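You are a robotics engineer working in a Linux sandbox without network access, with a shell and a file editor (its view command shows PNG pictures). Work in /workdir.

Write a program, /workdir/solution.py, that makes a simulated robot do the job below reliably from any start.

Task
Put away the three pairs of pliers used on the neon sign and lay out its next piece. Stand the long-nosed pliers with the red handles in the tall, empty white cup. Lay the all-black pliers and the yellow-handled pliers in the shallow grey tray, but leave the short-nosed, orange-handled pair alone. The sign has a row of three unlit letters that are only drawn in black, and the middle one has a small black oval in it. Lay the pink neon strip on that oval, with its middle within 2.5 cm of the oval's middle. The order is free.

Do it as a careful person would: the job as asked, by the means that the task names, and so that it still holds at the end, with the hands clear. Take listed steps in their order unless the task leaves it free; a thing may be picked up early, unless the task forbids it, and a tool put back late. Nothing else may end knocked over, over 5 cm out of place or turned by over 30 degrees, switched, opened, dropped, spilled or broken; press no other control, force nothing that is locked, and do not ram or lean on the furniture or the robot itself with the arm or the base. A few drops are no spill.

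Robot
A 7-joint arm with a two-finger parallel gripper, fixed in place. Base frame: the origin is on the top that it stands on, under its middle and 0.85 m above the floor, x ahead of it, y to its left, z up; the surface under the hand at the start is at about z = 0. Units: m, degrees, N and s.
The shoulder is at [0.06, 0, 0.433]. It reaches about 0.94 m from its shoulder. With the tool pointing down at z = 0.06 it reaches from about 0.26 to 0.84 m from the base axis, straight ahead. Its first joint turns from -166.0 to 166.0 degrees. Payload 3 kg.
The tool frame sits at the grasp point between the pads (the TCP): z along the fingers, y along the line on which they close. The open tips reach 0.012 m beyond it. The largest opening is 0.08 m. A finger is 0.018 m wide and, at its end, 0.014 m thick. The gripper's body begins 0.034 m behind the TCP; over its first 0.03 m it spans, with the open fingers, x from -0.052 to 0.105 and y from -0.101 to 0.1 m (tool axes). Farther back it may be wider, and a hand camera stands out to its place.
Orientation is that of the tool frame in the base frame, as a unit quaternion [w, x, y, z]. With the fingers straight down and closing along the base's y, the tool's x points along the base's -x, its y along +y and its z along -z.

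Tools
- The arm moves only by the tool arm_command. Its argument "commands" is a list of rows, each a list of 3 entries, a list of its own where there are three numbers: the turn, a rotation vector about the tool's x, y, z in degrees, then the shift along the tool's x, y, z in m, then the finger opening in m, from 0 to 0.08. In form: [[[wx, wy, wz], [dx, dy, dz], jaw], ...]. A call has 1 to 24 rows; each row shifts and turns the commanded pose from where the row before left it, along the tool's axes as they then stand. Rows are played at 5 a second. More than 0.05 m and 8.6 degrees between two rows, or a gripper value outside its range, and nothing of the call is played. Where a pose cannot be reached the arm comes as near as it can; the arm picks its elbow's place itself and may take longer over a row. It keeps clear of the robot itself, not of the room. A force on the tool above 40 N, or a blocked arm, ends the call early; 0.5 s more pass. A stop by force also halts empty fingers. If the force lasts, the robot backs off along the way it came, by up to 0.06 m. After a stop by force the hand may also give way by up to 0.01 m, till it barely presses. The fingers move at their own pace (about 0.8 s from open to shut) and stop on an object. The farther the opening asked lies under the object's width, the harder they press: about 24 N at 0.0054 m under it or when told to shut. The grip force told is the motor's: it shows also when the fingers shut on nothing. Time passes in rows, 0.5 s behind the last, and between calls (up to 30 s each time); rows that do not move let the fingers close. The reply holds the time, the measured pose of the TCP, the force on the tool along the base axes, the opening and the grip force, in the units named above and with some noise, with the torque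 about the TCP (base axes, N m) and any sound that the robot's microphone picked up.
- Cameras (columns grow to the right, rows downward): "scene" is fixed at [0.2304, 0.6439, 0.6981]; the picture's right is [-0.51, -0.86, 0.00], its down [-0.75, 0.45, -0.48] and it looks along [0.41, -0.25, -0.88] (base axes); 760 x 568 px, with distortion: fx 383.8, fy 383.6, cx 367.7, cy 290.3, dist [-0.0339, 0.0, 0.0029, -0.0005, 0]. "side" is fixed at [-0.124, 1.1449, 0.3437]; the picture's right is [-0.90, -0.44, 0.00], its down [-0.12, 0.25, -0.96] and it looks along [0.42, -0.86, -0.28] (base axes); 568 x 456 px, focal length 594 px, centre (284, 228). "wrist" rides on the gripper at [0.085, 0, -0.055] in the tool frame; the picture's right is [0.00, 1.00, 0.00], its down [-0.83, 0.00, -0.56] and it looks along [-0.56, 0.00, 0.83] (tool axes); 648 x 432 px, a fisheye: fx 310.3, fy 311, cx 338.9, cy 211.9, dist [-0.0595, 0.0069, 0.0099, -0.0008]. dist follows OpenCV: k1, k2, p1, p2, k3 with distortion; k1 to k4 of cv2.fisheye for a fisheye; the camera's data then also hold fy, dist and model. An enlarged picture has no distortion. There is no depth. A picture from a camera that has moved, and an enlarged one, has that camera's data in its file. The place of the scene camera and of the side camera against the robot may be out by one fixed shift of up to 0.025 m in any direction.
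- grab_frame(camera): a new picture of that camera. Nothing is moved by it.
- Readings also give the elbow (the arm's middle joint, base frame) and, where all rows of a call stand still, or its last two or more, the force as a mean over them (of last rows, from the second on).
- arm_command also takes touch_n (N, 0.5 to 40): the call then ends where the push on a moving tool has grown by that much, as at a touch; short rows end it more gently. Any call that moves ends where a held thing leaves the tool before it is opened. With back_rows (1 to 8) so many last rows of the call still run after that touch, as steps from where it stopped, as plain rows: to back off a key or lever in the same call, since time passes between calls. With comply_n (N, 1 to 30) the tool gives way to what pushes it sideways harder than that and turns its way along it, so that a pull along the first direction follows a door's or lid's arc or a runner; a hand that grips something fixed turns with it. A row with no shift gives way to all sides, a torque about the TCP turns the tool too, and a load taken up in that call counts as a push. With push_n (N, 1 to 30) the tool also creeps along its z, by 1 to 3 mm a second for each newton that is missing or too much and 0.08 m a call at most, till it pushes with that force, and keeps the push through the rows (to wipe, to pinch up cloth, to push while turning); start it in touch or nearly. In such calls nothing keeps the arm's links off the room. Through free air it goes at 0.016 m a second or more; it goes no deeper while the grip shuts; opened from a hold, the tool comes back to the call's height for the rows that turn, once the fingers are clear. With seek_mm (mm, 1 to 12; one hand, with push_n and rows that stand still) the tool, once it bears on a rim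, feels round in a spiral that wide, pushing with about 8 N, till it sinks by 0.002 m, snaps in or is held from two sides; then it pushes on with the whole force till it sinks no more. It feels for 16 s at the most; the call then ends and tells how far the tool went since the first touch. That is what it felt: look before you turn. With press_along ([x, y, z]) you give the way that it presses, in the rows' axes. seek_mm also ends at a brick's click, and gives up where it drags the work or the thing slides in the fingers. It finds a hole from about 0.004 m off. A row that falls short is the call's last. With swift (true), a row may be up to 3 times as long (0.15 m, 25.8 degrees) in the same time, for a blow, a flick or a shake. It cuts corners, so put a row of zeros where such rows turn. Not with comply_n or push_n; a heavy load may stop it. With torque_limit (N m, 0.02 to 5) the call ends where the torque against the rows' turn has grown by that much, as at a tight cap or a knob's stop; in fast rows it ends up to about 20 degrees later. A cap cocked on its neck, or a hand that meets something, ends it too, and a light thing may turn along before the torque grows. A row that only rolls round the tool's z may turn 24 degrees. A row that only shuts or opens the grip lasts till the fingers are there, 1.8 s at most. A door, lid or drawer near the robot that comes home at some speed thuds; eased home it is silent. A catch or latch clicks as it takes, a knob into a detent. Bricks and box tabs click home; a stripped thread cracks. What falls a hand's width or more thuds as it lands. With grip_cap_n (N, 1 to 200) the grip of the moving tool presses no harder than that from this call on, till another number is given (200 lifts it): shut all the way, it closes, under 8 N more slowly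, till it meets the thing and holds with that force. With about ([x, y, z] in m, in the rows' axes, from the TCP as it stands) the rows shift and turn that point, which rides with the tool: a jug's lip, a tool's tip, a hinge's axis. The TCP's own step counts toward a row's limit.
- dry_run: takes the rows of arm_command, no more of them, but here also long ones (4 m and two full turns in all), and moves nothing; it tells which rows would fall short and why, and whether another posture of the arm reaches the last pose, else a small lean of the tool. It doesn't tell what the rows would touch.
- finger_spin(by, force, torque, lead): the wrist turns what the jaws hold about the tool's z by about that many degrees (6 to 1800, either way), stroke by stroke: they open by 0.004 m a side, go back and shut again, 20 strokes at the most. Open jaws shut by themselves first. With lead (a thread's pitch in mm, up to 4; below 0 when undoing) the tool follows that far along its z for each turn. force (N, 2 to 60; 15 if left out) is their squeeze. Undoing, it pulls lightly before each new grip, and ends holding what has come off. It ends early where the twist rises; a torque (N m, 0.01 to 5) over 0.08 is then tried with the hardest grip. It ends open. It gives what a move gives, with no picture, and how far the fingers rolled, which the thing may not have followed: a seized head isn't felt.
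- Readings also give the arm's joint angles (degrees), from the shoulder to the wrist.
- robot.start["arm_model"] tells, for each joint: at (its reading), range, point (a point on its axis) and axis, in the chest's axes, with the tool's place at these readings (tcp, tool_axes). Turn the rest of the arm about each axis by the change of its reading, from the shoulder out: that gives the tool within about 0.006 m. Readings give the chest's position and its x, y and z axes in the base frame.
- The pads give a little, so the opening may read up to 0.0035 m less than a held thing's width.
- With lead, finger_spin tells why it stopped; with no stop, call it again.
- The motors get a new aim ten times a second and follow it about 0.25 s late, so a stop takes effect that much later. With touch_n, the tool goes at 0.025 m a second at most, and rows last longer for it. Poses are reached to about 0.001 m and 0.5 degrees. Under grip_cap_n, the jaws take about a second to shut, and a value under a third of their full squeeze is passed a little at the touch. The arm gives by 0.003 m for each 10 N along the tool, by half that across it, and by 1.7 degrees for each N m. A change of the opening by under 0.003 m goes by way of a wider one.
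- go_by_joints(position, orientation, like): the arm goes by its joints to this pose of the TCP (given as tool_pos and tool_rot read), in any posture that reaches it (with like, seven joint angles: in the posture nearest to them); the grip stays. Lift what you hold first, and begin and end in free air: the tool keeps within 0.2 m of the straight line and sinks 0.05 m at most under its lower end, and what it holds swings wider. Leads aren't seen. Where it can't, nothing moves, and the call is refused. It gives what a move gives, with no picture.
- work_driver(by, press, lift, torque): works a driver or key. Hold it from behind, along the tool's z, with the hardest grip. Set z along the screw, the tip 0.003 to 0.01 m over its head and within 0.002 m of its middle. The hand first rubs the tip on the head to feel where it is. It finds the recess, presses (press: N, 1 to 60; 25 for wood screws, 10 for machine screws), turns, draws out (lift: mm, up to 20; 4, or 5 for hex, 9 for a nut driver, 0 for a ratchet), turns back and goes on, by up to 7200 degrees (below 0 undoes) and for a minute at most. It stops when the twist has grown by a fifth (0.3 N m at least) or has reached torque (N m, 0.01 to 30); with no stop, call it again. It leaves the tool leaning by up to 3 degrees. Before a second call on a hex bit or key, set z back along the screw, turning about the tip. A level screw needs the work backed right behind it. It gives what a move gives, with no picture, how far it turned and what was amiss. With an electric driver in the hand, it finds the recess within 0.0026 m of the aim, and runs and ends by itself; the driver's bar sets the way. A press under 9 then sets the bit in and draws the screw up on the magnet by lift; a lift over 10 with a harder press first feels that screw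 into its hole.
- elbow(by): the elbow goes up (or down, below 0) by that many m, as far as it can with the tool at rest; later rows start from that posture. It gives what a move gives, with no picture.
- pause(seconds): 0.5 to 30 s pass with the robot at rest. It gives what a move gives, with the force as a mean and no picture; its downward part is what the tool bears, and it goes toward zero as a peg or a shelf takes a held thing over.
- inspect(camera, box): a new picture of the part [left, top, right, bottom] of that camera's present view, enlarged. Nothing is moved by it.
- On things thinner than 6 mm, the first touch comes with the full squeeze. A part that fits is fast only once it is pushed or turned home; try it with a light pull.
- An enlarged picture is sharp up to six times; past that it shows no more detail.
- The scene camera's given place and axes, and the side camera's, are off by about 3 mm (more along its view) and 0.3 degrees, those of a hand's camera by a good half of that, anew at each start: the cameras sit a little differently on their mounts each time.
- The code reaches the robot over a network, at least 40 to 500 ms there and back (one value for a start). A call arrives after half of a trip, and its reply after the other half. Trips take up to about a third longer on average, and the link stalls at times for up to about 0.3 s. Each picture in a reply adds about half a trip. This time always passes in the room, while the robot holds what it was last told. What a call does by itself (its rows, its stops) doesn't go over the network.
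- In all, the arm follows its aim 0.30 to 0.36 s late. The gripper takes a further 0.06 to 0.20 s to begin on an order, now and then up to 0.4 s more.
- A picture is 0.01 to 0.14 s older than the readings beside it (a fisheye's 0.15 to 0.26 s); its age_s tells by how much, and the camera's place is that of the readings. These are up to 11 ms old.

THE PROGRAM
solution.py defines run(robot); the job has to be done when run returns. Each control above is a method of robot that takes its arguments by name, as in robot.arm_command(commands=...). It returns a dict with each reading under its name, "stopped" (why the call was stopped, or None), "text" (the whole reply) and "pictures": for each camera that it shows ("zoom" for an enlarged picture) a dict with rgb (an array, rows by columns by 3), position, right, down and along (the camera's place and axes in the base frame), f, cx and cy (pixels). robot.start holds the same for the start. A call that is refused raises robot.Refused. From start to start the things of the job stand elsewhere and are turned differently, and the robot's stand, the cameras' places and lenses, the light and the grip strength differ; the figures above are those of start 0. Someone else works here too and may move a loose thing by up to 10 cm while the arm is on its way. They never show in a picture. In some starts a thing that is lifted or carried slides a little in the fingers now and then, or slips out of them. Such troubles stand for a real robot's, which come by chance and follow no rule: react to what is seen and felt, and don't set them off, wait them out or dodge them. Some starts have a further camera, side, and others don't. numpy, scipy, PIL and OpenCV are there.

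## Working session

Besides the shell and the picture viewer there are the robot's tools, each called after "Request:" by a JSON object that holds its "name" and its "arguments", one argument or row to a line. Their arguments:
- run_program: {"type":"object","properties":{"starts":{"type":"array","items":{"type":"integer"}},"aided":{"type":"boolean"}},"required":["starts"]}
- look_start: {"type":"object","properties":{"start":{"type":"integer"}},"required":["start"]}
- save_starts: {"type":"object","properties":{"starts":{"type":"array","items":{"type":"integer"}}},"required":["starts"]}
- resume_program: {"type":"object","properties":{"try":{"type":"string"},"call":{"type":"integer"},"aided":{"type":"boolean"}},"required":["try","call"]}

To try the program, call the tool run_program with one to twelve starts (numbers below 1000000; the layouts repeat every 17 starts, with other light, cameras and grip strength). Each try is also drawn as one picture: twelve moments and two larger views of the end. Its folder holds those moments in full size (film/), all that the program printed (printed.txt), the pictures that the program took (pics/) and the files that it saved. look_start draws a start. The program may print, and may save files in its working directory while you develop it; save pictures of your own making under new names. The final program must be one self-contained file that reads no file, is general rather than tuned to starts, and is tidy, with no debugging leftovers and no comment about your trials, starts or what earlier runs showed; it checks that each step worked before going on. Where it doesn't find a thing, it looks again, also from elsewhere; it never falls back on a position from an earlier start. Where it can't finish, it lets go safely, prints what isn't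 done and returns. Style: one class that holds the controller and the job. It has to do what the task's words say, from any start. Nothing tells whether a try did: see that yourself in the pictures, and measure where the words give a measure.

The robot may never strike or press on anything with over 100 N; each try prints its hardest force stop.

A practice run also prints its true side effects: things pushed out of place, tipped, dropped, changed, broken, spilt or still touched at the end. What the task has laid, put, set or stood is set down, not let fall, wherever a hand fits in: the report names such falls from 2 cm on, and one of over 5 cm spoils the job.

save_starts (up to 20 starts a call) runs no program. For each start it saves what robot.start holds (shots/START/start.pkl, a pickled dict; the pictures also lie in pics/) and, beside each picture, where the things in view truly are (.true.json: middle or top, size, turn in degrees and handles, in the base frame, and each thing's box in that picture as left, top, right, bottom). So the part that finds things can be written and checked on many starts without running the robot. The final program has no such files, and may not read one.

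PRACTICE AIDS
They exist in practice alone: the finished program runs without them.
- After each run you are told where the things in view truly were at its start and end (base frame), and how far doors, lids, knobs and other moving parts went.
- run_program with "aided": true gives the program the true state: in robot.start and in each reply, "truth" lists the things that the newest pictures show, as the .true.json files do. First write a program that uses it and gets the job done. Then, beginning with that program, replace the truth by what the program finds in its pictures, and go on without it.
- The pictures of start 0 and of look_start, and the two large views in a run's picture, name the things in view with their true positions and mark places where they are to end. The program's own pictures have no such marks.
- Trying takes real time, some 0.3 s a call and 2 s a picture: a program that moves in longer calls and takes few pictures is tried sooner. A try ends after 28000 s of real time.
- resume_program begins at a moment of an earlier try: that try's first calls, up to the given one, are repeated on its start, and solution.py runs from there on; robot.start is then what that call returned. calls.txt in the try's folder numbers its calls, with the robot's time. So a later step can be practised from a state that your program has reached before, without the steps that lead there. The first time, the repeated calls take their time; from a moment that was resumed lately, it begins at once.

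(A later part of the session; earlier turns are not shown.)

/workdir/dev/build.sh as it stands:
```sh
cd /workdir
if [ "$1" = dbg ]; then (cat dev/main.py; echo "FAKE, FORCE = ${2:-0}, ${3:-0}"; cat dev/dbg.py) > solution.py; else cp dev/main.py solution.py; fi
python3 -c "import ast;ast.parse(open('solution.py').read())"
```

Request:
{"name": "run_program", "arguments": {
  "starts": [130,131,132,133,134,135,136,137,138,139,140,141]
}}

```text
start 130: the program ran to its end; ended at 368 s after 159 calls; force stops 0; side effects: none; picture: runs/020_start130/film.png
truly, at the start (base frame, m): long nose pliers middle [0.45, 0.106, 0.009], turned -104.0 degrees; white pen cup top [0.159, 0.692, 0.004], turned 98.0 degrees; black side pliers middle [0.528, 0.093, 0.009], turned 87.0 degrees; tray for cut strokes top [0.412, 0.75, 0.003], turned 90.0 degrees; yellow and black pliers middle [0.578, 0.021, 0.009], turned 113.0 degrees; pink neon piece middle [0.397, 0.428, 0.01], turned 90.0 degrees; upper letter outline top [0.485, 0.293, 0.004], turned 90.0 degrees; length of soft neon flex middle [0.186, 0.34, 0.005]; marker pen middle [0.23, 0.9, 0.009], turned 170.0 degrees
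truly, at the end (base frame, m): long nose pliers middle [0.156, 0.689, 0.082], turned -20.0 degrees; white pen cup top [0.164, 0.691, 0.004], turned 98.0 degrees; black side pliers middle [0.341, 0.746, 0.009], turned -121.0 degrees; tray for cut strokes top [0.412, 0.75, 0.003], turned 90.0 degrees; yellow and black pliers middle [0.412, 0.714, 0.009], turned -148.0 degrees; pink neon piece middle [0.494, 0.27, 0.01], turned 34.0 degrees; upper letter outline top [0.485, 0.293, 0.004], turned 90.0 degrees; moving handle of the long nose pliers middle [0.154, 0.707, 0.101], turned to -0.0 degrees (shut 0.0, open 32.0); moving handle of the black side pliers middle [0.357, 0.736, 0.009], turned to 0.0 degrees (shut 0.0, open 32.0); marker pen middle [0.23, 0.9, 0.009], turned 170.0 degrees; moving handle of the yellow and black pliers middle [0.428, 0.7, 0.009], turned to -0.0 degrees (shut 0.0, open 32.0)
truly, parts that move: moving handle of the black side pliers turns from 0 (shut) to 32 (open) degrees: 0 at the start, 0 to 0 on the way, 0 at the end; moving handle of the long nose pliers turns from 0 (shut) to 32 (open) degrees: 0 at the start, 0 to 0 on the way, -0 at the end; segment turns from -60 (shut) to 60 (open) degrees: 0 at the start, 0 to 0 on the way, 0 at the end; segment turns from -60 (shut) to 60 (open) degrees: 0 at the start, 0 to 0 on the way, 0 at the end; segment turns from -60 (shut) to 60 (open) degrees: 0 at the start, 0 to 0 on the way, 0 at the end; moving handle of the yellow and black pliers turns from 0 (shut) to 32 (open) degrees: -0 at the start, -0 to 0.1 on the way, -0 at the end; segment turns from -60 (shut) to 60 (open) degrees: -0 at the start, -0 to -0 on the way, -0 at the end; segment turns from -60 (shut) to 60 (open) degrees: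 -0 at the start, -0 to -0 on the way, -0 at the end
All done.

start 131: the program ran to its end; ended at 348 s after 177 calls; force stops 0; side effects: none; picture: runs/020_start131/film.png
truly, at the start (base frame, m): long nose pliers middle [0.45, 0.006, 0.009], turned -104.0 degrees; white pen cup top [0.03, 0.577, 0.004], turned 178.0 degrees; black side pliers middle [0.528, -0.007, 0.009], turned 87.0 degrees; tray for cut strokes top [0.413, 0.65, 0.003], turned 90.0 degrees; yellow and black pliers middle [0.578, -0.079, 0.009], turned 113.0 degrees; pink neon piece middle [0.397, 0.328, 0.01], turned 90.0 degrees; upper letter outline top [0.485, 0.192, 0.004], turned 90.0 degrees; neon sign middle [0.622, 0.176, 0.008], turned 90.0 degrees; length of soft neon flex middle [0.186, 0.239, 0.005]; segment middle [0.669, 0.164, 0.01], turned to 0.0 degrees (shut -60.0, open 60.0); segment middle [0.668, 0.154, 0.01], turned to 0.0 degrees (shut -60.0, open 60.0); segment middle [0.667, 0.144, 0.01], turned to 0.0 degrees (shut -60.0, open 60.0); longer bendable neon piece middle [0.666, 0.132, 0.01], turned 84.0 degrees; moving handle of the long nose pliers middle [0.471, 0.022, 0.009], turned to 0.0 degrees (shut 0.0, open 32.0); neon flex coil middle [0.706, 0.519, 0.039], turned 90.0 degrees; moving handle of the black side pliers middle [0.51, -0.006, 0.009], turned to 0.0 degrees (shut 0.0, open 32.0)
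truly, at the end (base frame, m): long nose pliers middle [0.022, 0.573, 0.082], turned -11.0 degrees; white pen cup top [0.031, 0.577, 0.004], turned 178.0 degrees; black side pliers middle [0.438, 0.627, 0.009], turned 28.0 degrees; tray for cut strokes top [0.413, 0.65, 0.003], turned 90.0 degrees; yellow and black pliers middle [0.374, 0.685, 0.009], turned 31.0 degrees; pink neon piece middle [0.492, 0.171, 0.01], turned 34.0 degrees; upper letter outline top [0.485, 0.192, 0.004], turned 90.0 degrees; moving handle of the long nose pliers middle [0.016, 0.59, 0.101], turned to -0.0 degrees (shut 0.0, open 32.0); marker pen middle [0.23, 0.8, 0.009], turned 170.0 degrees
truly, parts that move: segment turns from -60 (shut) to 60 (open) degrees: 0 at the start, 0 to 0 on the way, 0 at the end; segment turns from -60 (shut) to 60 (open) degrees: 0 at the start, 0 to 0 on the way, 0 at the end; segment turns from -60 (shut) to 60 (open) degrees: 0 at the start, 0 to 0 on the way, 0 at the end; moving handle of the long nose pliers turns from 0 (shut) to 32 (open) degrees: 0 at the start, 0 to 0 on the way, -0 at the end; moving handle of the black side pliers turns from 0 (shut) to 32 (open) degrees: 0 at the start, 0 to 0 on the way, 0 at the end; moving handle of the yellow and black pliers turns from 0 (shut) to 32 (open) degrees: -0 at the start, -0 to -0 on the way, -0 at the end; segment turns from -60 (shut) to 60 (open) degrees: -0 at the start, -0 to -0 on the way, -0 at the end; segment turns from -60 (shut) to 60 (open) degrees: -0 at the start, -0 to -0 on the way, -0 at the end
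yellow pliers into the tray: it slipped out of the fingers
All done.

start 132: the program ran to its end; ended at 356 s after 158 calls; force stops 0; side effects: none; picture: runs/020_start132/film.png
truly, at the start (base frame, m): long nose pliers middle [0.45, 0.056, 0.009], turned -104.0 degrees; white pen cup top [0.182, 0.693, 0.004], turned 161.0 degrees; black side pliers middle [0.528, 0.043, 0.009], turned 87.0 degrees; tray for cut strokes top [0.412, 0.7, 0.003], turned 90.0 degrees; yellow and black pliers middle [0.578, -0.029, 0.009], turned 113.0 degrees; pink neon piece middle [0.397, 0.378, 0.01], turned 90.0 degrees; upper letter outline top [0.485, 0.243, 0.004], turned 90.0 degrees; length of soft neon flex middle [0.186, 0.29, 0.005]; moving handle of the long nose pliers middle [0.471, 0.072, 0.009], turned to 0.0 degrees (shut 0.0, open 32.0)
truly, at the end (base frame, m): long nose pliers middle [0.175, 0.689, 0.082], turned -24.0 degrees; white pen cup top [0.184, 0.693, 0.004], turned 160.0 degrees; black side pliers middle [0.371, 0.709, 0.009], turned -152.0 degrees; tray for cut strokes top [0.412, 0.7, 0.003], turned 90.0 degrees; yellow and black pliers middle [0.449, 0.659, 0.009], turned -149.0 degrees; pink neon piece middle [0.497, 0.222, 0.01], turned 35.0 degrees; upper letter outline top [0.485, 0.243, 0.004], turned 90.0 degrees; moving handle of the long nose pliers middle [0.173, 0.707, 0.101], turned to -0.0 degrees (shut 0.0, open 32.0); marker pen middle [0.23, 0.85, 0.009], turned 170.0 degrees; moving handle of the black side pliers middle [0.38, 0.692, 0.009], turned to 0.0 degrees (shut 0.0, open 32.0); small spray bottle trigger middle [0.21, 1.069, 0.18], turned to -0.0 degrees (shut 0.0, open 20.0);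 moving handle of the yellow and black pliers middle [0.464, 0.645, 0.009], turned to -0.0 degrees (shut 0.0, open 32.0); sponge middle [0.21, 0.98, 0.016]
truly, parts that move: moving handle of the long nose pliers turns from 0 (shut) to 32 (open) degrees: 0 at the start, 0 to 0 on the way, -0 at the end; moving handle of the black side pliers turns from 0 (shut) to 32 (open) degrees: 0 at the start, 0 to 0 on the way, 0 at the end; segment turns from -60 (shut) to 60 (open) degrees: 0 at the start, 0 to 0 on the way, 0 at the end; segment turns from -60 (shut) to 60 (open) degrees: 0 at the start, 0 to 0 on the way, 0 at the end; moving handle of the yellow and black pliers turns from 0 (shut) to 32 (open) degrees: -0 at the start, -0 to -0 on the way, -0 at the end; segment turns from -60 (shut) to 60 (open) degrees: 0 at the start, 0 to 0 on the way, 0 at the end; segment turns from -60 (shut) to 60 (open) degrees: -0 at the start, -0 to -0 on the way, -0 at the end; segment turns from -60 (shut) to 60 (open) degrees: -0 at the start, -0 to -0 on the way, -0 at the end
All done.

start 133: the program ran to its end; ended at 333 s after 158 calls; force stops 0; side effects: none; picture: runs/020_start133/film.png
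truly, at the start (base frame, m): long nose pliers middle [0.45, 0.056, 0.009], turned -104.0 degrees; white pen cup top [0.081, 0.575, 0.004], turned -40.0 degrees; black side pliers middle [0.528, 0.043, 0.009], turned 87.0 degrees; tray for cut strokes top [0.412, 0.7, 0.003], turned 90.0 degrees; yellow and black pliers middle [0.578, -0.029, 0.009], turned 113.0 degrees; pink neon piece middle [0.397, 0.378, 0.01], turned 90.0 degrees; upper letter outline top [0.485, 0.243, 0.004], turned 90.0 degrees; glue bottle middle [0.65, 0.05, 0.044], turned 110.0 degrees; moving handle of the black side pliers middle [0.51, 0.044, 0.009], turned to 0.0 degrees (shut 0.0, open 32.0); moving handle of the yellow and black pliers middle [0.563, -0.042, 0.009], turned to -0.0 degrees (shut 0.0, open 32.0); moving handle of the long nose pliers middle [0.471, 0.072, 0.009], turned to 0.0 degrees (shut 0.0, open 32.0); shorter bendable neon piece middle [0.654, -0.078, 0.01], turned -10.0 degrees; segment middle [0.664, -0.079, 0.01], turned to -0.0 degrees (shut -60.0, open 60.0); longer bendable neon piece middle [0.666, 0.182, 0.01], turned 84.0 degrees; soldering iron middle [0.398, -0.173, 0.107], turned -54.0 degrees; segment middle [0.667, 0.195, 0.01], turned to 0.0 degrees (shut -60.0, open 60.0)
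truly, at the end (base frame, m): long nose pliers middle [0.077, 0.564, 0.082], turned -10.0 degrees; black side pliers middle [0.377, 0.714, 0.009], turned -151.0 degrees; tray for cut strokes top [0.412, 0.7, 0.003], turned 90.0 degrees; yellow and black pliers middle [0.453, 0.66, 0.009], turned -150.0 degrees; pink neon piece middle [0.495, 0.216, 0.01], turned 35.0 degrees; upper letter outline top [0.485, 0.243, 0.004], turned 90.0 degrees; moving handle of the long nose pliers middle [0.072, 0.585, 0.1], turned to 4.6 degrees (shut 0.0, open 32.0); marker pen middle [0.23, 0.85, 0.009], turned 170.0 degrees
truly, parts that move: moving handle of the black side pliers turns from 0 (shut) to 32 (open) degrees: 0 at the start, 0 to 0 on the way, 0 at the end; moving handle of the yellow and black pliers turns from 0 (shut) to 32 (open) degrees: -0 at the start, -0 to -0 on the way, -0 at the end; moving handle of the long nose pliers turns from 0 (shut) to 32 (open) degrees: 0 at the start, 0 to 4.6 on the way, 4.6 at the end; segment turns from -60 (shut) to 60 (open) degrees: -0 at the start, -0 to -0 on the way, -0 at the end; segment turns from -60 (shut) to 60 (open) degrees: 0 at the start, 0 to 0 on the way, 0 at the end; segment turns from -60 (shut) to 60 (open) degrees: 0 at the start, 0 to 0 on the way, 0 at the end; segment turns from -60 (shut) to 60 (open) degrees: 0 at the start, 0 to 0 on the way, 0 at the end; segment turns from -60 (shut) to 60 (open) degrees: -0 at the start, -0 to -0 on the way, -0 at the end
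All done.

start 134: the program ran to its end; ended at 322 s after 158 calls; force stops 0; side effects: none; picture: runs/020_start134/film.png
truly, at the start (base frame, m): long nose pliers middle [0.45, 0.006, 0.009], turned -104.0 degrees; white pen cup top [0.067, 0.562, 0.004], turned 20.0 degrees; black side pliers middle [0.528, -0.007, 0.009], turned 87.0 degrees; tray for cut strokes top [0.412, 0.65, 0.003], turned 90.0 degrees; yellow and black pliers middle [0.578, -0.079, 0.009], turned 113.0 degrees; pink neon piece middle [0.397, 0.328, 0.01], turned 90.0 degrees; upper letter outline top [0.485, 0.193, 0.004], turned 90.0 degrees; moving handle of the long nose pliers middle [0.471, 0.022, 0.009], turned to 0.0 degrees (shut 0.0, open 32.0); moving handle of the black side pliers middle [0.51, -0.006, 0.009], turned to 0.0 degrees (shut 0.0, open 32.0); soldering iron middle [0.398, -0.223, 0.107], turned -54.0 degrees; glue bottle middle [0.65, 0.0, 0.044], turned 110.0 degrees; moving handle of the yellow and black pliers middle [0.563, -0.092, 0.009], turned to -0.0 degrees (shut 0.0, open 32.0); longer bendable neon piece middle [0.666, 0.132, 0.01], turned 84.0 degrees; segment middle [0.667, 0.145, 0.01], turned to 0.0 degrees (shut -60.0, open 60.0); neon sign middle [0.622, 0.176, 0.008], turned 90.0 degrees; segment middle [0.668, 0.155, 0.01], turned to 0.0 degrees (shut -60.0, open 60.0)
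truly, at the end (base frame, m): long nose pliers middle [0.061, 0.552, 0.082], turned -8.0 degrees; white pen cup top [0.069, 0.562, 0.004], turned 19.0 degrees; black side pliers middle [0.437, 0.627, 0.009], turned 29.0 degrees; tray for cut strokes top [0.412, 0.65, 0.003], turned 90.0 degrees; yellow and black pliers middle [0.356, 0.672, 0.009], turned 61.0 degrees; pink neon piece middle [0.493, 0.168, 0.01], turned 34.0 degrees; upper letter outline top [0.485, 0.193, 0.004], turned 90.0 degrees; moving handle of the long nose pliers middle [0.052, 0.569, 0.1], turned to -0.0 degrees (shut 0.0, open 32.0); marker pen middle [0.23, 0.8, 0.009], turned 170.0 degrees; moving handle of the yellow and black pliers middle [0.336, 0.676, 0.009], turned to -0.0 degrees (shut 0.0, open 32.0)
truly, parts that move: moving handle of the long nose pliers turns from 0 (shut) to 32 (open) degrees: 0 at the start, 0 to 0 on the way, -0 at the end; moving handle of the black side pliers turns from 0 (shut) to 32 (open) degrees: 0 at the start, 0 to 0 on the way, 0 at the end; moving handle of the yellow and black pliers turns from 0 (shut) to 32 (open) degrees: -0 at the start, -0 to -0 on the way, -0 at the end; segment turns from -60 (shut) to 60 (open) degrees: 0 at the start, 0 to 0 on the way, 0 at the end; segment turns from -60 (shut) to 60 (open) degrees: 0 at the start, 0 to 0 on the way, 0 at the end; segment turns from -60 (shut) to 60 (open) degrees: 0 at the start, 0 to 0 on the way, 0 at the end; segment turns from -60 (shut) to 60 (open) degrees: -0 at the start, -0 to -0 on the way, -0 at the end; segment turns from -60 (shut) to 60 (open) degrees: -0 at the start, -0 to -0 on the way, -0 at the end
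All done.

start 135: the program ran to its end; ended at 351 s after 158 calls; force stops 0; side effects: none; picture: runs/020_start135/film.png
truly, at the start (base frame, m): long nose pliers middle [0.45, 0.056, 0.009], turned -104.0 degrees; white pen cup top [0.083, 0.573, 0.004], turned 179.0 degrees; black side pliers middle [0.528, 0.043, 0.009], turned 87.0 degrees; tray for cut strokes top [0.412, 0.7, 0.003], turned 90.0 degrees; yellow and black pliers middle [0.578, -0.029, 0.009], turned 113.0 degrees; pink neon piece middle [0.397, 0.378, 0.01], turned 90.0 degrees; upper letter outline top [0.485, 0.243, 0.004], turned 90.0 degrees; length of soft neon flex middle [0.186, 0.29, 0.005]; moving handle of the long nose pliers middle [0.471, 0.072, 0.009], turned to 0.0 degrees (shut 0.0, open 32.0); moving handle of the black side pliers middle [0.51, 0.044, 0.009], turned to 0.0 degrees (shut 0.0, open 32.0); neon sign middle [0.622, 0.226, 0.008], turned 90.0 degrees; longer bendable neon piece middle [0.666, 0.182, 0.01], turned 84.0 degrees; solder reel middle [0.198, -0.006, 0.016], turned -80.0 degrees; glue bottle middle [0.65, 0.05, 0.044], turned 110.0 degrees
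truly, at the end (base frame, m): long nose pliers middle [0.08, 0.564, 0.082], turned -10.0 degrees; black side pliers middle [0.438, 0.679, 0.009], turned -153.0 degrees; tray for cut strokes top [0.412, 0.7, 0.003], turned 90.0 degrees; yellow and black pliers middle [0.358, 0.698, 0.009], turned 61.0 degrees; pink neon piece middle [0.495, 0.217, 0.01], turned 34.0 degrees; upper letter outline top [0.485, 0.243, 0.004], turned 90.0 degrees; moving handle of the long nose pliers middle [0.072, 0.582, 0.1], turned to 1.2 degrees (shut 0.0, open 32.0); moving handle of the yellow and black pliers middle [0.338, 0.702, 0.009], turned to -0.0 degrees (shut 0.0, open 32.0); marker pen middle [0.23, 0.85, 0.009], turned 170.0 degrees
truly, parts that move: moving handle of the long nose pliers turns from 0 (shut) to 32 (open) degrees: 0 at the start, 0 to 1.2 on the way, 1.2 at the end; moving handle of the black side pliers turns from 0 (shut) to 32 (open) degrees: 0 at the start, 0 to 0 on the way, 0 at the end; moving handle of the yellow and black pliers turns from 0 (shut) to 32 (open) degrees: -0 at the start, -0 to -0 on the way, -0 at the end; temperature dial turns from 0 (shut) to 270 (open) degrees: 180 at the start, 180 to 180 on the way, 180 at the end; segment turns from -60 (shut) to 60 (open) degrees: 0 at the start, 0 to 0 on the way, 0 at the end; segment turns from -60 (shut) to 60 (open) degrees: 0 at the start, 0 to 0 on the way, 0 at the end; segment turns from -60 (shut) to 60 (open) degrees: 0 at the start, 0 to 0 on the way, 0 at the end; segment turns from -60 (shut) to 60 (open) degrees: -0 at the start, -0 to -0 on the way, -0 at the end
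All done.

start 136: the program ran to its end; ended at 327 s after 159 calls; force stops 0; side effects: none; picture: runs/020_start136/film.png
truly, at the start (base frame, m): long nose pliers middle [0.45, 0.006, 0.009], turned -104.0 degrees; white pen cup top [0.163, 0.507, 0.004], turned 41.0 degrees; black side pliers middle [0.528, -0.007, 0.009], turned 87.0 degrees; tray for cut strokes top [0.412, 0.65, 0.003], turned 90.0 degrees; yellow and black pliers middle [0.578, -0.079, 0.009], turned 113.0 degrees; pink neon piece middle [0.397, 0.328, 0.01], turned 90.0 degrees; upper letter outline top [0.485, 0.193, 0.004], turned 90.0 degrees; neon sign middle [0.622, 0.176, 0.008], turned 90.0 degrees; moving handle of the long nose pliers middle [0.471, 0.022, 0.009], turned to 0.0 degrees (shut 0.0, open 32.0); segment middle [0.667, 0.145, 0.01], turned to 0.0 degrees (shut -60.0, open 60.0); segment middle [0.668, 0.155, 0.01], turned to 0.0 degrees (shut -60.0, open 60.0); longer bendable neon piece middle [0.666, 0.132, 0.01], turned 84.0 degrees; segment middle [0.669, 0.165, 0.01], turned to 0.0 degrees (shut -60.0, open 60.0); moving handle of the black side pliers middle [0.51, -0.006, 0.009], turned to 0.0 degrees (shut 0.0, open 32.0); glue bottle middle [0.65, 0.0, 0.044], turned 110.0 degrees; moving handle of the yellow and black pliers middle [0.563, -0.092, 0.009], turned to -0.0 degrees (shut 0.0, open 32.0)
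truly, at the end (base frame, m): long nose pliers middle [0.155, 0.5, 0.082], turned -16.0 degrees; white pen cup top [0.164, 0.507, 0.004], turned 41.0 degrees; black side pliers middle [0.435, 0.629, 0.009], turned 28.0 degrees; tray for cut strokes top [0.412, 0.65, 0.003], turned 90.0 degrees; yellow and black pliers middle [0.372, 0.689, 0.009], turned 31.0 degrees; pink neon piece middle [0.491, 0.17, 0.01], turned 35.0 degrees; upper letter outline top [0.485, 0.193, 0.004], turned 90.0 degrees; moving handle of the long nose pliers middle [0.15, 0.518, 0.101], turned to -0.0 degrees (shut 0.0, open 32.0); moving handle of the yellow and black pliers middle [0.357, 0.703, 0.009], turned to -0.0 degrees (shut 0.0, open 32.0); marker pen middle [0.23, 0.8, 0.009], turned 170.0 degrees; moving handle of the black side pliers middle [0.426, 0.645, 0.009], turned to 0.0 degrees (shut 0.0, open 32.0); length of soft neon flex middle [0.186, 0.24, 0.005]
truly, parts that move: moving handle of the long nose pliers turns from 0 (shut) to 32 (open) degrees: 0 at the start, 0 to 0 on the way, -0 at the end; segment turns from -60 (shut) to 60 (open) degrees: 0 at the start, 0 to 0 on the way, 0 at the end; segment turns from -60 (shut) to 60 (open) degrees: 0 at the start, 0 to 0 on the way, 0 at the end; segment turns from -60 (shut) to 60 (open) degrees: 0 at the start, 0 to 0 on the way, 0 at the end; moving handle of the black side pliers turns from 0 (shut) to 32 (open) degrees: 0 at the start, 0 to 0 on the way, 0 at the end; moving handle of the yellow and black pliers turns from 0 (shut) to 32 (open) degrees: -0 at the start, -0 to -0 on the way, -0 at the end; segment turns from -60 (shut) to 60 (open) degrees: -0 at the start, -0 to -0 on the way, -0 at the end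; segment turns from -60 (shut) to 60 (open) degrees: -0 at the start, -0 to -0 on the way, -0 at the end
All done.

start 137: the program ran to its end; ended at 392 s after 180 calls; force stops 0; side effects: none; picture: runs/020_start137/film.png
truly, at the start (base frame, m): long nose pliers middle [0.45, 0.056, 0.009], turned -104.0 degrees; white pen cup top [0.123, 0.628, 0.004], turned 19.0 degrees; black side pliers middle [0.528, 0.043, 0.009], turned 87.0 degrees; tray for cut strokes top [0.413, 0.7, 0.003], turned 90.0 degrees; yellow and black pliers middle [0.578, -0.029, 0.009], turned 113.0 degrees; pink neon piece middle [0.397, 0.378, 0.01], turned 90.0 degrees; upper letter outline top [0.485, 0.242, 0.004], turned 90.0 degrees; length of soft neon flex middle [0.186, 0.289, 0.005]
truly, at the end (base frame, m): long nose pliers middle [0.114, 0.623, 0.083], turned -17.0 degrees; white pen cup top [0.124, 0.627, 0.004], turned 18.0 degrees; black side pliers middle [0.376, 0.712, 0.009], turned -152.0 degrees; tray for cut strokes top [0.413, 0.7, 0.003], turned 90.0 degrees; yellow and black pliers middle [0.455, 0.664, 0.009], turned -147.0 degrees; pink neon piece middle [0.491, 0.219, 0.01], turned 33.0 degrees; upper letter outline top [0.485, 0.242, 0.004], turned 90.0 degrees; moving handle of the long nose pliers middle [0.115, 0.645, 0.102], turned to 7.0 degrees (shut 0.0, open 32.0); marker pen middle [0.23, 0.85, 0.009], turned 170.0 degrees; moving handle of the black side pliers middle [0.385, 0.696, 0.009], turned to 0.0 degrees (shut 0.0, open 32.0)
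truly, parts that move: moving handle of the black side pliers turns from 0 (shut) to 32 (open) degrees: 0 at the start, 0 to 0 on the way, 0 at the end; moving handle of the long nose pliers turns from 0 (shut) to 32 (open) degrees: 0 at the start, 0 to 7 on the way, 7 at the end; segment turns from -60 (shut) to 60 (open) degrees: 0 at the start, 0 to 0 on the way, 0 at the end; moving handle of the yellow and black pliers turns from 0 (shut) to 32 (open) degrees: -0 at the start, -0 to -0 on the way, -0 at the end; segment turns from -60 (shut) to 60 (open) degrees: 0 at the start, 0 to 0 on the way, 0 at the end; segment turns from -60 (shut) to 60 (open) degrees: 0 at the start, 0 to 0 on the way, 0 at the end; segment turns from -60 (shut) to 60 (open) degrees: -0 at the start, -0 to -0 on the way, -0 at the end; segment turns from -60 (shut) to 60 (open) degrees: -0 at the start, -0 to -0 on the way, -0 at the end
red pliers into the cup: the fingers did not get round it
All done.

start 138: the program ran to its end; ended at 324 s after 159 calls; force stops 0; side effects: none; picture: runs/020_start138/film.png
truly, at the start (base frame, m): long nose pliers middle [0.45, 0.056, 0.009], turned -104.0 degrees; white pen cup top [0.042, 0.647, 0.004], turned 101.0 degrees; black side pliers middle [0.528, 0.043, 0.009], turned 87.0 degrees; tray for cut strokes top [0.413, 0.7, 0.003], turned 90.0 degrees; yellow and black pliers middle [0.578, -0.029, 0.009], turned 113.0 degrees; pink neon piece middle [0.397, 0.378, 0.01], turned 90.0 degrees; upper letter outline top [0.485, 0.242, 0.004], turned 90.0 degrees; soldering iron middle [0.398, -0.173, 0.107], turned -54.0 degrees; moving handle of the yellow and black pliers middle [0.563, -0.042, 0.009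], turned to -0.0 degrees (shut 0.0, open 32.0); temperature dial middle [0.436, -0.229, 0.066], turned to 180.0 degrees (shut 0.0, open 270.0); moving handle of the black side pliers middle [0.51, 0.044, 0.009], turned to 0.0 degrees (shut 0.0, open 32.0); moving handle of the long nose pliers middle [0.471, 0.072, 0.009], turned to 0.0 degrees (shut 0.0, open 32.0); soldering station switch middle [0.454, -0.218, 0.037], turned to 12.0 degrees (shut -12.0, open 12.0); glue bottle middle [0.65, 0.05, 0.044], turned 110.0 degrees; shorter bendable neon piece middle [0.654, -0.078, 0.01], turned -10.0 degrees; soldering station middle [0.382, -0.22, 0.057], turned 119.0 degrees
truly, at the end (base frame, m): long nose pliers middle [0.035, 0.643, 0.082], turned -16.0 degrees; white pen cup top [0.044, 0.646, 0.004], turned 101.0 degrees; black side pliers middle [0.374, 0.714, 0.009], turned -151.0 degrees; tray for cut strokes top [0.413, 0.7, 0.003], turned 90.0 degrees; yellow and black pliers middle [0.45, 0.667, 0.009], turned -148.0 degrees; pink neon piece middle [0.492, 0.219, 0.01], turned 34.0 degrees; upper letter outline top [0.485, 0.242, 0.004], turned 90.0 degrees; moving handle of the long nose pliers middle [0.03, 0.66, 0.1], turned to -0.0 degrees (shut 0.0, open 32.0); marker pen middle [0.23, 0.85, 0.009], turned 170.0 degrees
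truly, parts that move: moving handle of the yellow and black pliers turns from 0 (shut) to 32 (open) degrees: -0 at the start, -0 to -0 on the way, -0 at the end; temperature dial turns from 0 (shut) to 270 (open) degrees: 180 at the start, 180 to 180 on the way, 180 at the end; moving handle of the black side pliers turns from 0 (shut) to 32 (open) degrees: 0 at the start, 0 to 0 on the way, 0 at the end; moving handle of the long nose pliers turns from 0 (shut) to 32 (open) degrees: 0 at the start, 0 to 0 on the way, -0 at the end; soldering station switch turns from -12 (shut) to 12 (open) degrees: 12 at the start, 12 to 12 on the way, 12 at the end; segment turns from -60 (shut) to 60 (open) degrees: 0 at the start, 0 to 0 on the way, 0 at the end; segment turns from -60 (shut) to 60 (open) degrees: 0 at the start, 0 to 0 on the way, 0 at the end; segment turns from -60 (shut) to 60 (open) degrees: 0 at the start, 0 to 0 on the way, 0 at the end
All done.

start 139: the program ran to its end; ended at 488 s after 239 calls; force stops 0; side effects: none; picture: runs/020_start139/film.png
truly, at the start (base frame, m): long nose pliers middle [0.45, 0.056, 0.009], turned -104.0 degrees; white pen cup top [0.015, 0.635, 0.004], turned 35.0 degrees; black side pliers middle [0.528, 0.043, 0.009], turned 87.0 degrees; tray for cut strokes top [0.412, 0.7, 0.003], turned 90.0 degrees; yellow and black pliers middle [0.578, -0.029, 0.009], turned 113.0 degrees; pink neon piece middle [0.397, 0.378, 0.01], turned 90.0 degrees; upper letter outline top [0.485, 0.243, 0.004], turned 90.0 degrees; length of soft neon flex middle [0.186, 0.29, 0.005]; solder reel middle [0.198, -0.006, 0.016], turned -80.0 degrees; moving handle of the long nose pliers middle [0.471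, 0.072, 0.009], turned to 0.0 degrees (shut 0.0, open 32.0)
truly, at the end (base frame, m): long nose pliers middle [0.009, 0.629, 0.082], turned -10.0 degrees; white pen cup top [0.017, 0.635, 0.004], turned 35.0 degrees; black side pliers middle [0.438, 0.677, 0.009], turned -151.0 degrees; tray for cut strokes top [0.412, 0.7, 0.003], turned 90.0 degrees; yellow and black pliers middle [0.356, 0.693, 0.009], turned 62.0 degrees; pink neon piece middle [0.494, 0.216, 0.01], turned 34.0 degrees; upper letter outline top [0.485, 0.243, 0.004], turned 90.0 degrees; moving handle of the long nose pliers middle [0.002, 0.646, 0.1], turned to -0.0 degrees (shut 0.0, open 32.0); marker pen middle [0.23, 0.85, 0.009], turned 170.0 degrees
truly, parts that move: moving handle of the long nose pliers turns from 0 (shut) to 32 (open) degrees: 0 at the start, 0 to 0 on the way, -0 at the end; moving handle of the black side pliers turns from 0 (shut) to 32 (open) degrees: 0 at the start, 0 to 0 on the way, 0 at the end; segment turns from -60 (shut) to 60 (open) degrees: 0 at the start, 0 to 0 on the way, 0 at the end; segment turns from -60 (shut) to 60 (open) degrees: 0 at the start, 0 to 0 on the way, 0 at the end; moving handle of the yellow and black pliers turns from 0 (shut) to 32 (open) degrees: -0 at the start, -0 to -0 on the way, -0 at the end; segment turns from -60 (shut) to 60 (open) degrees: 0 at the start, 0 to 0 on the way, 0 at the end; segment turns from -60 (shut) to 60 (open) degrees: -0 at the start, -0 to -0 on the way, -0 at the end; segment turns from -60 (shut) to 60 (open) degrees: -0 at the start, -0 to -0 on the way, -0 at the end
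red pliers into the cup: it slipped out of the fingers
red pliers into the cup: the fingers did not get round it
All done.

start 140: the program ran to its end; ended at 377 s after 181 calls; force stops 0; side effects: none; picture: runs/020_start140/film.png
truly, at the start (base frame, m): long nose pliers middle [0.45, 0.006, 0.009], turned -104.0 degrees; white pen cup top [0.173, 0.627, 0.004], turned 15.0 degrees; black side pliers middle [0.528, -0.007, 0.009], turned 87.0 degrees; tray for cut strokes top [0.413, 0.65, 0.003], turned 90.0 degrees; yellow and black pliers middle [0.578, -0.079, 0.009], turned 113.0 degrees; pink neon piece middle [0.397, 0.328, 0.01], turned 90.0 degrees; upper letter outline top [0.485, 0.192, 0.004], turned 90.0 degrees; length of soft neon flex middle [0.186, 0.239, 0.005]; neon sign middle [0.622, 0.176, 0.008], turned 90.0 degrees; segment middle [0.669, 0.164, 0.01], turned to 0.0 degrees (shut -60.0, open 60.0); moving handle of the long nose pliers middle [0.471, 0.022, 0.009], turned to 0.0 degrees (shut 0.0, open 32.0); longer bendable neon piece middle [0.666, 0.132, 0.01], turned 84.0 degrees; neon flex coil middle [0.706, 0.519, 0.039], turned 90.0 degrees
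truly, at the end (base frame, m): long nose pliers middle [0.166, 0.622, 0.082], turned -24.0 degrees; white pen cup top [0.175, 0.625, 0.004], turned 13.0 degrees; black side pliers middle [0.441, 0.629, 0.009], turned 28.0 degrees; tray for cut strokes top [0.413, 0.65, 0.003], turned 90.0 degrees; yellow and black pliers middle [0.375, 0.682, 0.009], turned 31.0 degrees; pink neon piece middle [0.494, 0.17, 0.01], turned 34.0 degrees; upper letter outline top [0.485, 0.192, 0.004], turned 90.0 degrees; moving handle of the long nose pliers middle [0.164, 0.64, 0.1], turned to -0.0 degrees (shut 0.0, open 32.0); marker pen middle [0.23, 0.8, 0.009], turned 170.0 degrees; moving handle of the yellow and black pliers middle [0.36, 0.696, 0.009], turned to -0.0 degrees (shut 0.0, open 32.0); moving handle of the black side pliers middle [0.432, 0.646, 0.009], turned to 0.0 degrees (shut 0.0, open 32.0); sponge middle [0.21, 0.93, 0.016]
truly, parts that move: segment turns from -60 (shut) to 60 (open) degrees: 0 at the start, 0 to 0 on the way, 0 at the end; moving handle of the long nose pliers turns from 0 (shut) to 32 (open) degrees: 0 at the start, 0 to 0.2 on the way, -0 at the end; moving handle of the black side pliers turns from 0 (shut) to 32 (open) degrees: 0 at the start, 0 to 0 on the way, 0 at the end; moving handle of the yellow and black pliers turns from 0 (shut) to 32 (open) degrees: -0 at the start, -0 to -0 on the way, -0 at the end; segment turns from -60 (shut) to 60 (open) degrees: 0 at the start, 0 to 0 on the way, 0 at the end; segment turns from -60 (shut) to 60 (open) degrees: 0 at the start, 0 to 0 on the way, 0 at the end; segment turns from -60 (shut) to 60 (open) degrees: 0 at the start, 0 to 0 on the way, 0 at the end; segment turns from -60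 (shut) to 60 (open) degrees: -0 at the start, -0 to -0 on the way, -0 at the end
red pliers into the cup: the fingers did not get round it
All done.

start 141: the program ran to its end; ended at 344 s after 158 calls; force stops 1, the hardest at 40 N; side effects: none; picture: runs/020_start141/film.png
truly, at the start (base frame, m): long nose pliers middle [0.322, -0.314, 0.009], turned -149.0 degrees; white pen cup top [0.348, 0.387, 0.004], turned 135.0 degrees; black side pliers middle [0.368, -0.379, 0.009], turned 42.0 degrees; tray for cut strokes top [0.751, 0.168, 0.003], turned 45.0 degrees; yellow and black pliers middle [0.353, -0.465, 0.009], turned 68.0 degrees; pink neon piece middle [0.512, -0.049, 0.01], turned 45.0 degrees; upper letter outline top [0.479, -0.207, 0.004], turned 45.0 degrees; neon sign middle [0.564, -0.315, 0.008], turned 45.0 degrees; segment middle [0.589, -0.357, 0.01], turned to 0.0 degrees (shut -60.0, open 60.0); segment middle [0.581, -0.363, 0.01], turned to 0.0 degrees (shut -60.0, open 60.0); moving handle of the long nose pliers middle [0.348, -0.317, 0.009], turned to 0.0 degrees (shut 0.0, open 32.0); segment middle [0.574, -0.37, 0.01], turned to 0.0 degrees (shut -60.0, open 60.0); longer bendable neon piece middle [0.564, -0.377, 0.01], turned 39.0 degrees; moving handle of the black side pliers middle [0.356, -0.365, 0.009], turned to 0.0 degrees (shut 0.0, open 32.0); glue bottle middle [0.46, -0.46, 0.044], turned 65.0 degrees; length of soft neon flex middle [0.301, 0.038, 0.005]
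truly, at the end (base frame, m): long nose pliers middle [0.34, 0.389, 0.082], turned -48.0 degrees; white pen cup top [0.348, 0.387, 0.004], turned 135.0 degrees; black side pliers middle [0.754, 0.136, 0.009], turned -16.0 degrees; tray for cut strokes top [0.751, 0.168, 0.003], turned 45.0 degrees; yellow and black pliers middle [0.722, 0.226, 0.009], turned 18.0 degrees; pink neon piece middle [0.467, -0.225, 0.01], turned -40.0 degrees; upper letter outline top [0.479, -0.207, 0.004], turned 45.0 degrees; moving handle of the long nose pliers middle [0.345, 0.406, 0.101], turned to -0.0 degrees (shut 0.0, open 32.0)
truly, parts that move: segment turns from -60 (shut) to 60 (open) degrees: 0 at the start, 0 to 0 on the way, 0 at the end; segment turns from -60 (shut) to 60 (open) degrees: 0 at the start, 0 to 0 on the way, 0 at the end; moving handle of the long nose pliers turns from 0 (shut) to 32 (open) degrees: 0 at the start, 0 to 0 on the way, -0 at the end; segment turns from -60 (shut) to 60 (open) degrees: 0 at the start, 0 to 0 on the way, 0 at the end; moving handle of the black side pliers turns from 0 (shut) to 32 (open) degrees: 0 at the start, 0 to 0 on the way, 0 at the end; moving handle of the yellow and black pliers turns from 0 (shut) to 32 (open) degrees: -0 at the start, -0 to -0 on the way, -0 at the end; segment turns from -60 (shut) to 60 (open) degrees: -0 at the start, -0 to -0 on the way, -0 at the end; segment turns from -60 (shut) to 60 (open) degrees: -0 at the start, -0 to -0 on the way, -0 at the end
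All done.
```

```bash
cd /workdir; ls runs/020_start141; grep -n -i "stop\|force" runs/020_start141/calls.txt | head; sed -n 1,165p runs/020_start141/calls.txt | cut -c1-170 | head -170
```

```text
calls.txt
film
film.png
pics
printed.txt
solution.py
1 1.1 s arm_command
2 4.0 s go_by_joints
3 5.2 s pause
4 5.4 s inspect
5 14.3 s go_by_joints
6 15.5 s pause
7 15.7 s inspect
8 24.5 s go_by_joints
9 25.7 s pause
10 26.0 s inspect
11 34.5 s go_by_joints
12 35.7 s pause
13 35.9 s inspect
14 43.6 s arm_command
15 49.5 s go_by_joints
16 52.3 s arm_command
17 53.5 s pause
18 53.7 s inspect
19 60.6 s go_by_joints
20 66.3 s arm_command
21 67.8 s arm_command
22 68.9 s pause
23 69.2 s inspect
24 73.5 s arm_command
25 77.3 s arm_command
26 81.8 s arm_command
27 82.8 s arm_command
28 84.7 s arm_command
29 85.9 s pause
30 86.1 s inspect
31 88.3 s arm_command
32 93.5 s arm_command
33 94.7 s pause
34 95.0 s inspect
35 97.5 s arm_command
36 102.4 s arm_command
37 103.5 s arm_command
38 105.1 s arm_command
39 106.4 s arm_command
40 107.7 s arm_command
41 109.5 s arm_command
42 111.2 s arm_command
43 112.9 s go_by_joints
44 114.1 s pause
45 114.3 s inspect
46 116.9 s arm_command
47 120.0 s go_by_joints
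48 122.8 s arm_command
49 124.0 s pause
50 124.2 s inspect
51 130.4 s go_by_joints
52 136.0 s arm_command
53 137.3 s arm_command
54 138.5 s pause
55 138.7 s inspect
56 141.9 s arm_command
57 145.8 s arm_command
58 150.2 s arm_command
59 151.3 s arm_command
60 152.9 s arm_command
61 154.1 s pause
62 154.3 s inspect
63 156.7 s arm_command
64 162.8 s arm_command
65 164.0 s pause
66 164.2 s inspect
67 167.0 s arm_command
68 170.5 s arm_command
69 171.6 s arm_command
70 173.3 s arm_command
71 174.7 s arm_command
72 176.0 s arm_command
73 177.9 s arm_command
74 179.6 s arm_command
75 181.5 s go_by_joints
76 182.7 s pause
77 182.9 s inspect
78 185.9 s arm_command
79 188.2 s go_by_joints
80 189.4 s pause
81 189.7 s inspect
82 194.0 s go_by_joints
83 196.9 s arm_command
84 198.1 s pause
85 198.3 s inspect
86 201.5 s go_by_joints
87 207.2 s arm_command
88 208.9 s arm_command
89 210.1 s pause
90 210.3 s inspect
91 212.8 s arm_command
92 216.8 s arm_command
93 220.6 s arm_command
94 221.7 s arm_command
95 224.2 s arm_command
96 225.4 s pause
97 225.7 s inspect
98 227.8 s arm_command
99 233.5 s arm_command
100 235.0 s arm_command
101 236.2 s pause
102 236.4 s inspect
103 241.4 s arm_command
104 242.6 s pause
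105 242.8 s inspect
106 246.1 s arm_command
107 250.7 s arm_command
108 251.8 s arm_command
109 252.9 s arm_command
110 254.5 s arm_command
111 257.0 s arm_command
112 258.4 s arm_command
113 260.1 s arm_command
114 264.5 s go_by_joints
115 265.7 s pause
116 265.9 s inspect
117 267.6 s arm_command
118 270.4 s go_by_joints
119 273.2 s arm_command
120 274.4 s pause
121 274.6 s inspect
122 277.5 s go_by_joints
123 283.3 s arm_command
124 284.5 s arm_command
125 285.8 s pause
126 286.0 s inspect
127 288.3 s arm_command
128 292.1 s arm_command
129 296.5 s arm_command
130 297.6 s arm_command
131 299.4 s arm_command
132 300.6 s pause
133 300.8 s inspect
134 302.9 s arm_command
135 308.3 s arm_command
136 309.5 s pause
137 309.7 s inspect
138 311.9 s arm_command
139 316.4 s arm_command
140 317.4 s arm_command
141 319.1 s arm_command
142 320.6 s arm_command
143 321.9 s arm_command
144 323.9 s arm_command
145 325.6 s arm_command
146 327.5 s go_by_joints
147 328.8 s pause
148 329.0 s inspect
149 330.7 s go_by_joints
150 331.9 s pause
151 332.1 s inspect
152 334.0 s arm_command
153 337.1 s go_by_joints
154 338.3 s pause
155 338.5 s inspect
156 342.4 s go_by_joints
157 343.6 s pause
158 343.8 s inspect
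```

View /workdir/runs/020_start141/film.png

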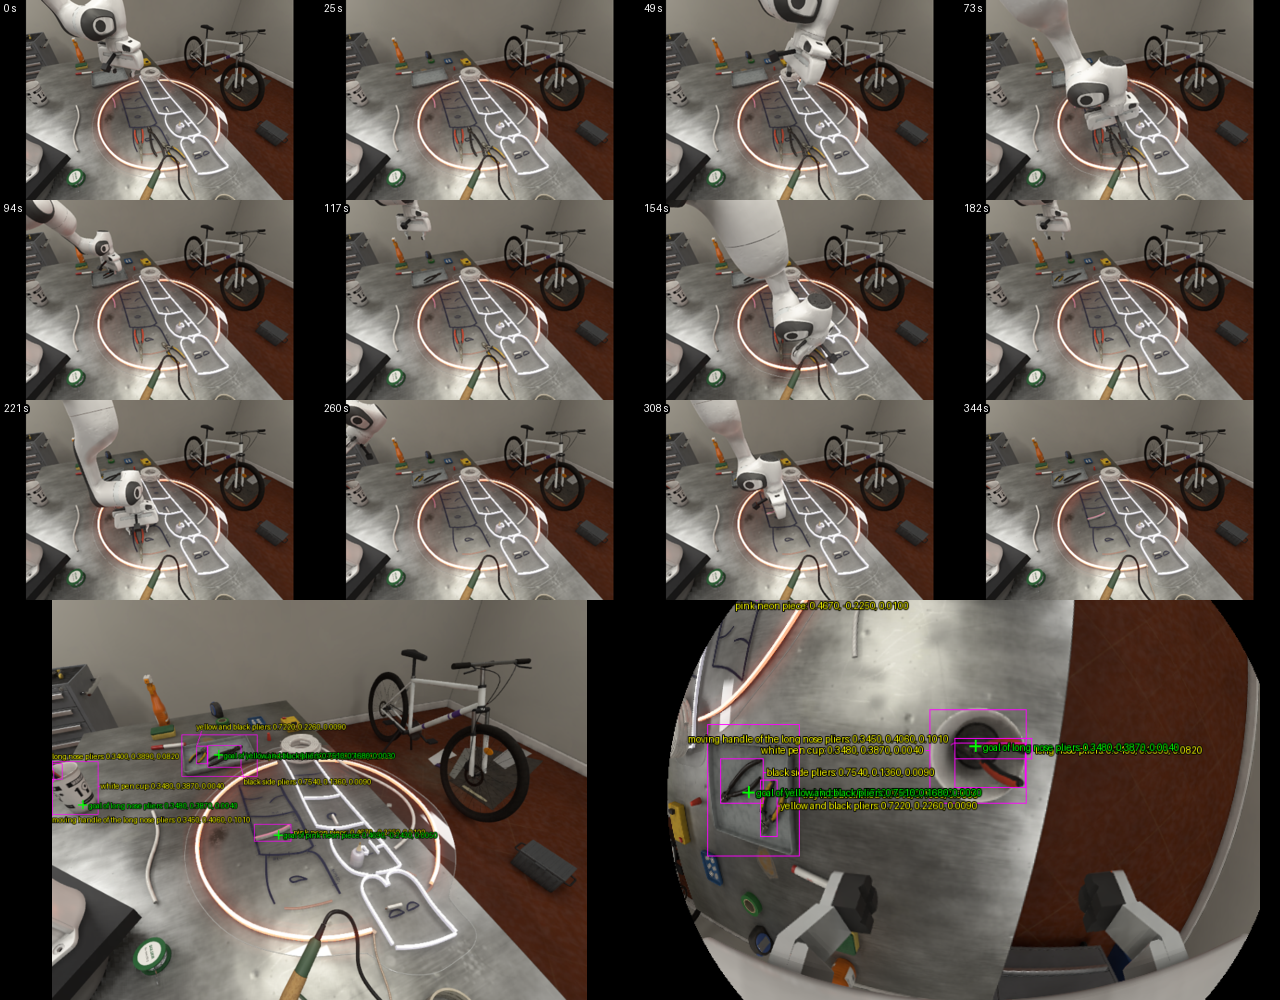

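```bash
cd /workdir; cp dev/main.py dev/main_020.py; cat dev/dbg.py | head -80; sh dev/build.sh dbg
```

```text
import time, traceback
LOG = open('log.txt', 'w')
def log(*a): print(*a, file=LOG, flush=True)
def rr(x, n=4): return None if x is None else np.round(np.array(x, float), n).tolist()
KEYS = {'black side pliers': 'black', 'yellow and black pliers': 'yellow', 'long nose pliers': 'red', 'pink neon piece': 'pink', 'white pen cup': 'cup', 'tray for cut strokes': 'tray'}
class Spy:
    def __init__(s, r): s.r = r; s.start = r.start; s.Refused = r.Refused; s.n = 0; s.T = {}; s.drops = {}; s.rng = np.random.default_rng(int(time.time()))
    def __getattr__(s, k):
        def f(**kw):
            s.n += 1
            b = s.b
            if FAKE and k == 'arm_command' and b.held and 'touch_n' not in kw and len(kw['commands']) >= 7 and s.drops.get(b.held, 0) < FAKE and s.rng.random() < 0.8:
                s.drops[b.held] = s.drops.get(b.held, 0) + 1
                rows = kw['commands']; j = min(int(s.rng.integers(1, len(rows) - 1)), 16); log('   FAKE DROP at row', j, 'of', len(rows))
                kw = dict(commands=rows[:j] + [[a, c, 0.08] for a, c, _ in (rows[j:j + 3] + [[[0] * 3, [0] * 3, 0]] * 3)[:3]] + [[[0] * 3, [0] * 3, 0.0]] * 5)
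            r = getattr(s.r, k)(**kw)
            if k == 'inspect': log(f'#{s.n} PIC')
            elif k != 'pause': log(f'#{s.n} {k[:3]} t={r["time_s"]}', r['tool_pos'], 'w', r['width'], f"g{r['grip_force']}" if r['grip_force'] > 1 else '', (r['stopped'] or '').replace('the force on the tool changed by as much as was asked', 'TOUCH').split(';')[0][:90] + (' F' + str(r['force']) if r['stopped'] else ''), r['joint angles'] if k == 'go_by_joints' else '')
            for t in r.get('truth') or []:
                if t['name'] in KEYS:
                    v = np.r_[t.get('centre') or t['top'], t['yaw'], t.get('tilt', 0)]
                    o = s.T.get(t['name'])
                    if o is None or np.abs(v - o)[:3].max() > 0.002 or np.abs(v - o)[3:].max() > 2:
                        log('      TRUE', KEYS[t['name']], rr(v), 'rel', rr(np.linalg.norm(v[:3] - r['tool_pos'])) if 'tool_pos' in r else ''); s.T[t['name']] = v
            return r
        return f
class Dbg(SignBench):
    def spot_again(s, p, name):
        s.best = 0; r = super().spot_again(p, name); log('   match', name, 0, f'{s.best:.2f}', rr(s.poses[name])); return r
    def fit(s, *a):
        r = super().fit(*a); s.last = r[0]; s.best = max(getattr(s, 'best', 0), r[0]); return r
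    def handles_in_cup(s, p):
        r = super().handles_in_cup(p); log('   DONE handles', rr(r, 3)); return r
    def match(s, p, name, c, span, gape=0, up=False):
        r = super().match(p, name, c, span, gape, up)
        if span < 0.4 or r[0] > SURE[name] - .15: log('   match', name, gape, f'{r[0]:.2f}', rr(r[1]))
        return r
    def plan_grasp(s, name):
        g = super().plan_grasp(name); log('   GRASP', name, rr(g)); return g
    def gauged_grasp(s, p, name, grasp):
        s.q = []; g = super().gauged_grasp(p, name, grasp); d = np.subtract(g or grasp, grasp)
        log('   GAUGE', name, 'held' if s.held else 'grip', rr(s.q, 2), 'slid', rr(d[0] * 1e3, 0), 'tip', rr(d[3], 0), 'sunk', rr(d[6] * 1e3, 0)); return g
    def climb(s, *a):
        r = SignBench.climb(*a); s.q = getattr(s, 'q', [])[-1:] + [r[0]]; return r
    def follow(s, path, *a, **k):
        if len(path) > 1: log('   CARRY', [int(p[2] * 1e3) for p, _ in path])
        return super().follow(path, *a, **k)
    def agreement(s, p, L, *a):
        r = super().agreement(p, L, *a)
        if len(L[0].points) == 72: log('   RIM', rr(r.max(), 2))
        return r
    def spot_tubes(s, P, c):
        super().spot_tubes(P, c); log('   tubes', len(s.tubes))
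    def is_done(s, name, p):
        r = super().is_done(name, p); log('   DONE?', name, r); return r
def print(*a, _p=print, **k):
    if 'file' not in k: _p('>>>', *a, file=LOG, flush=True)
    _p(*a, **k)
if FORCE:
    for k in ('black', 'yellow'): STATIONS[k] = STATIONS[k][:1]
    _rg = SignBench.rated_grasps
    def rg(s, name):
        r = _rg(s, name)
        if name == 'pink' or (name == 'red' and getattr(s, 'moved', 0) > 1): return r
        s.moved = getattr(s, 'moved', 0) + (name == 'red')
        return [x for x in r if (abs(x[1].offset) > .005 if FORCE == 1 else x[1].station > 0)]
    SignBench.rated_grasps = rg
def run(robot):
    b = Dbg(Spy(robot)); b.robot.b = b; t = time.process_time()
    try: b.work()
    except Exception: log(traceback.format_exc()); print('CRASH', traceback.format_exc()[-600:])
    log('cpu', time.process_time() - t)
```

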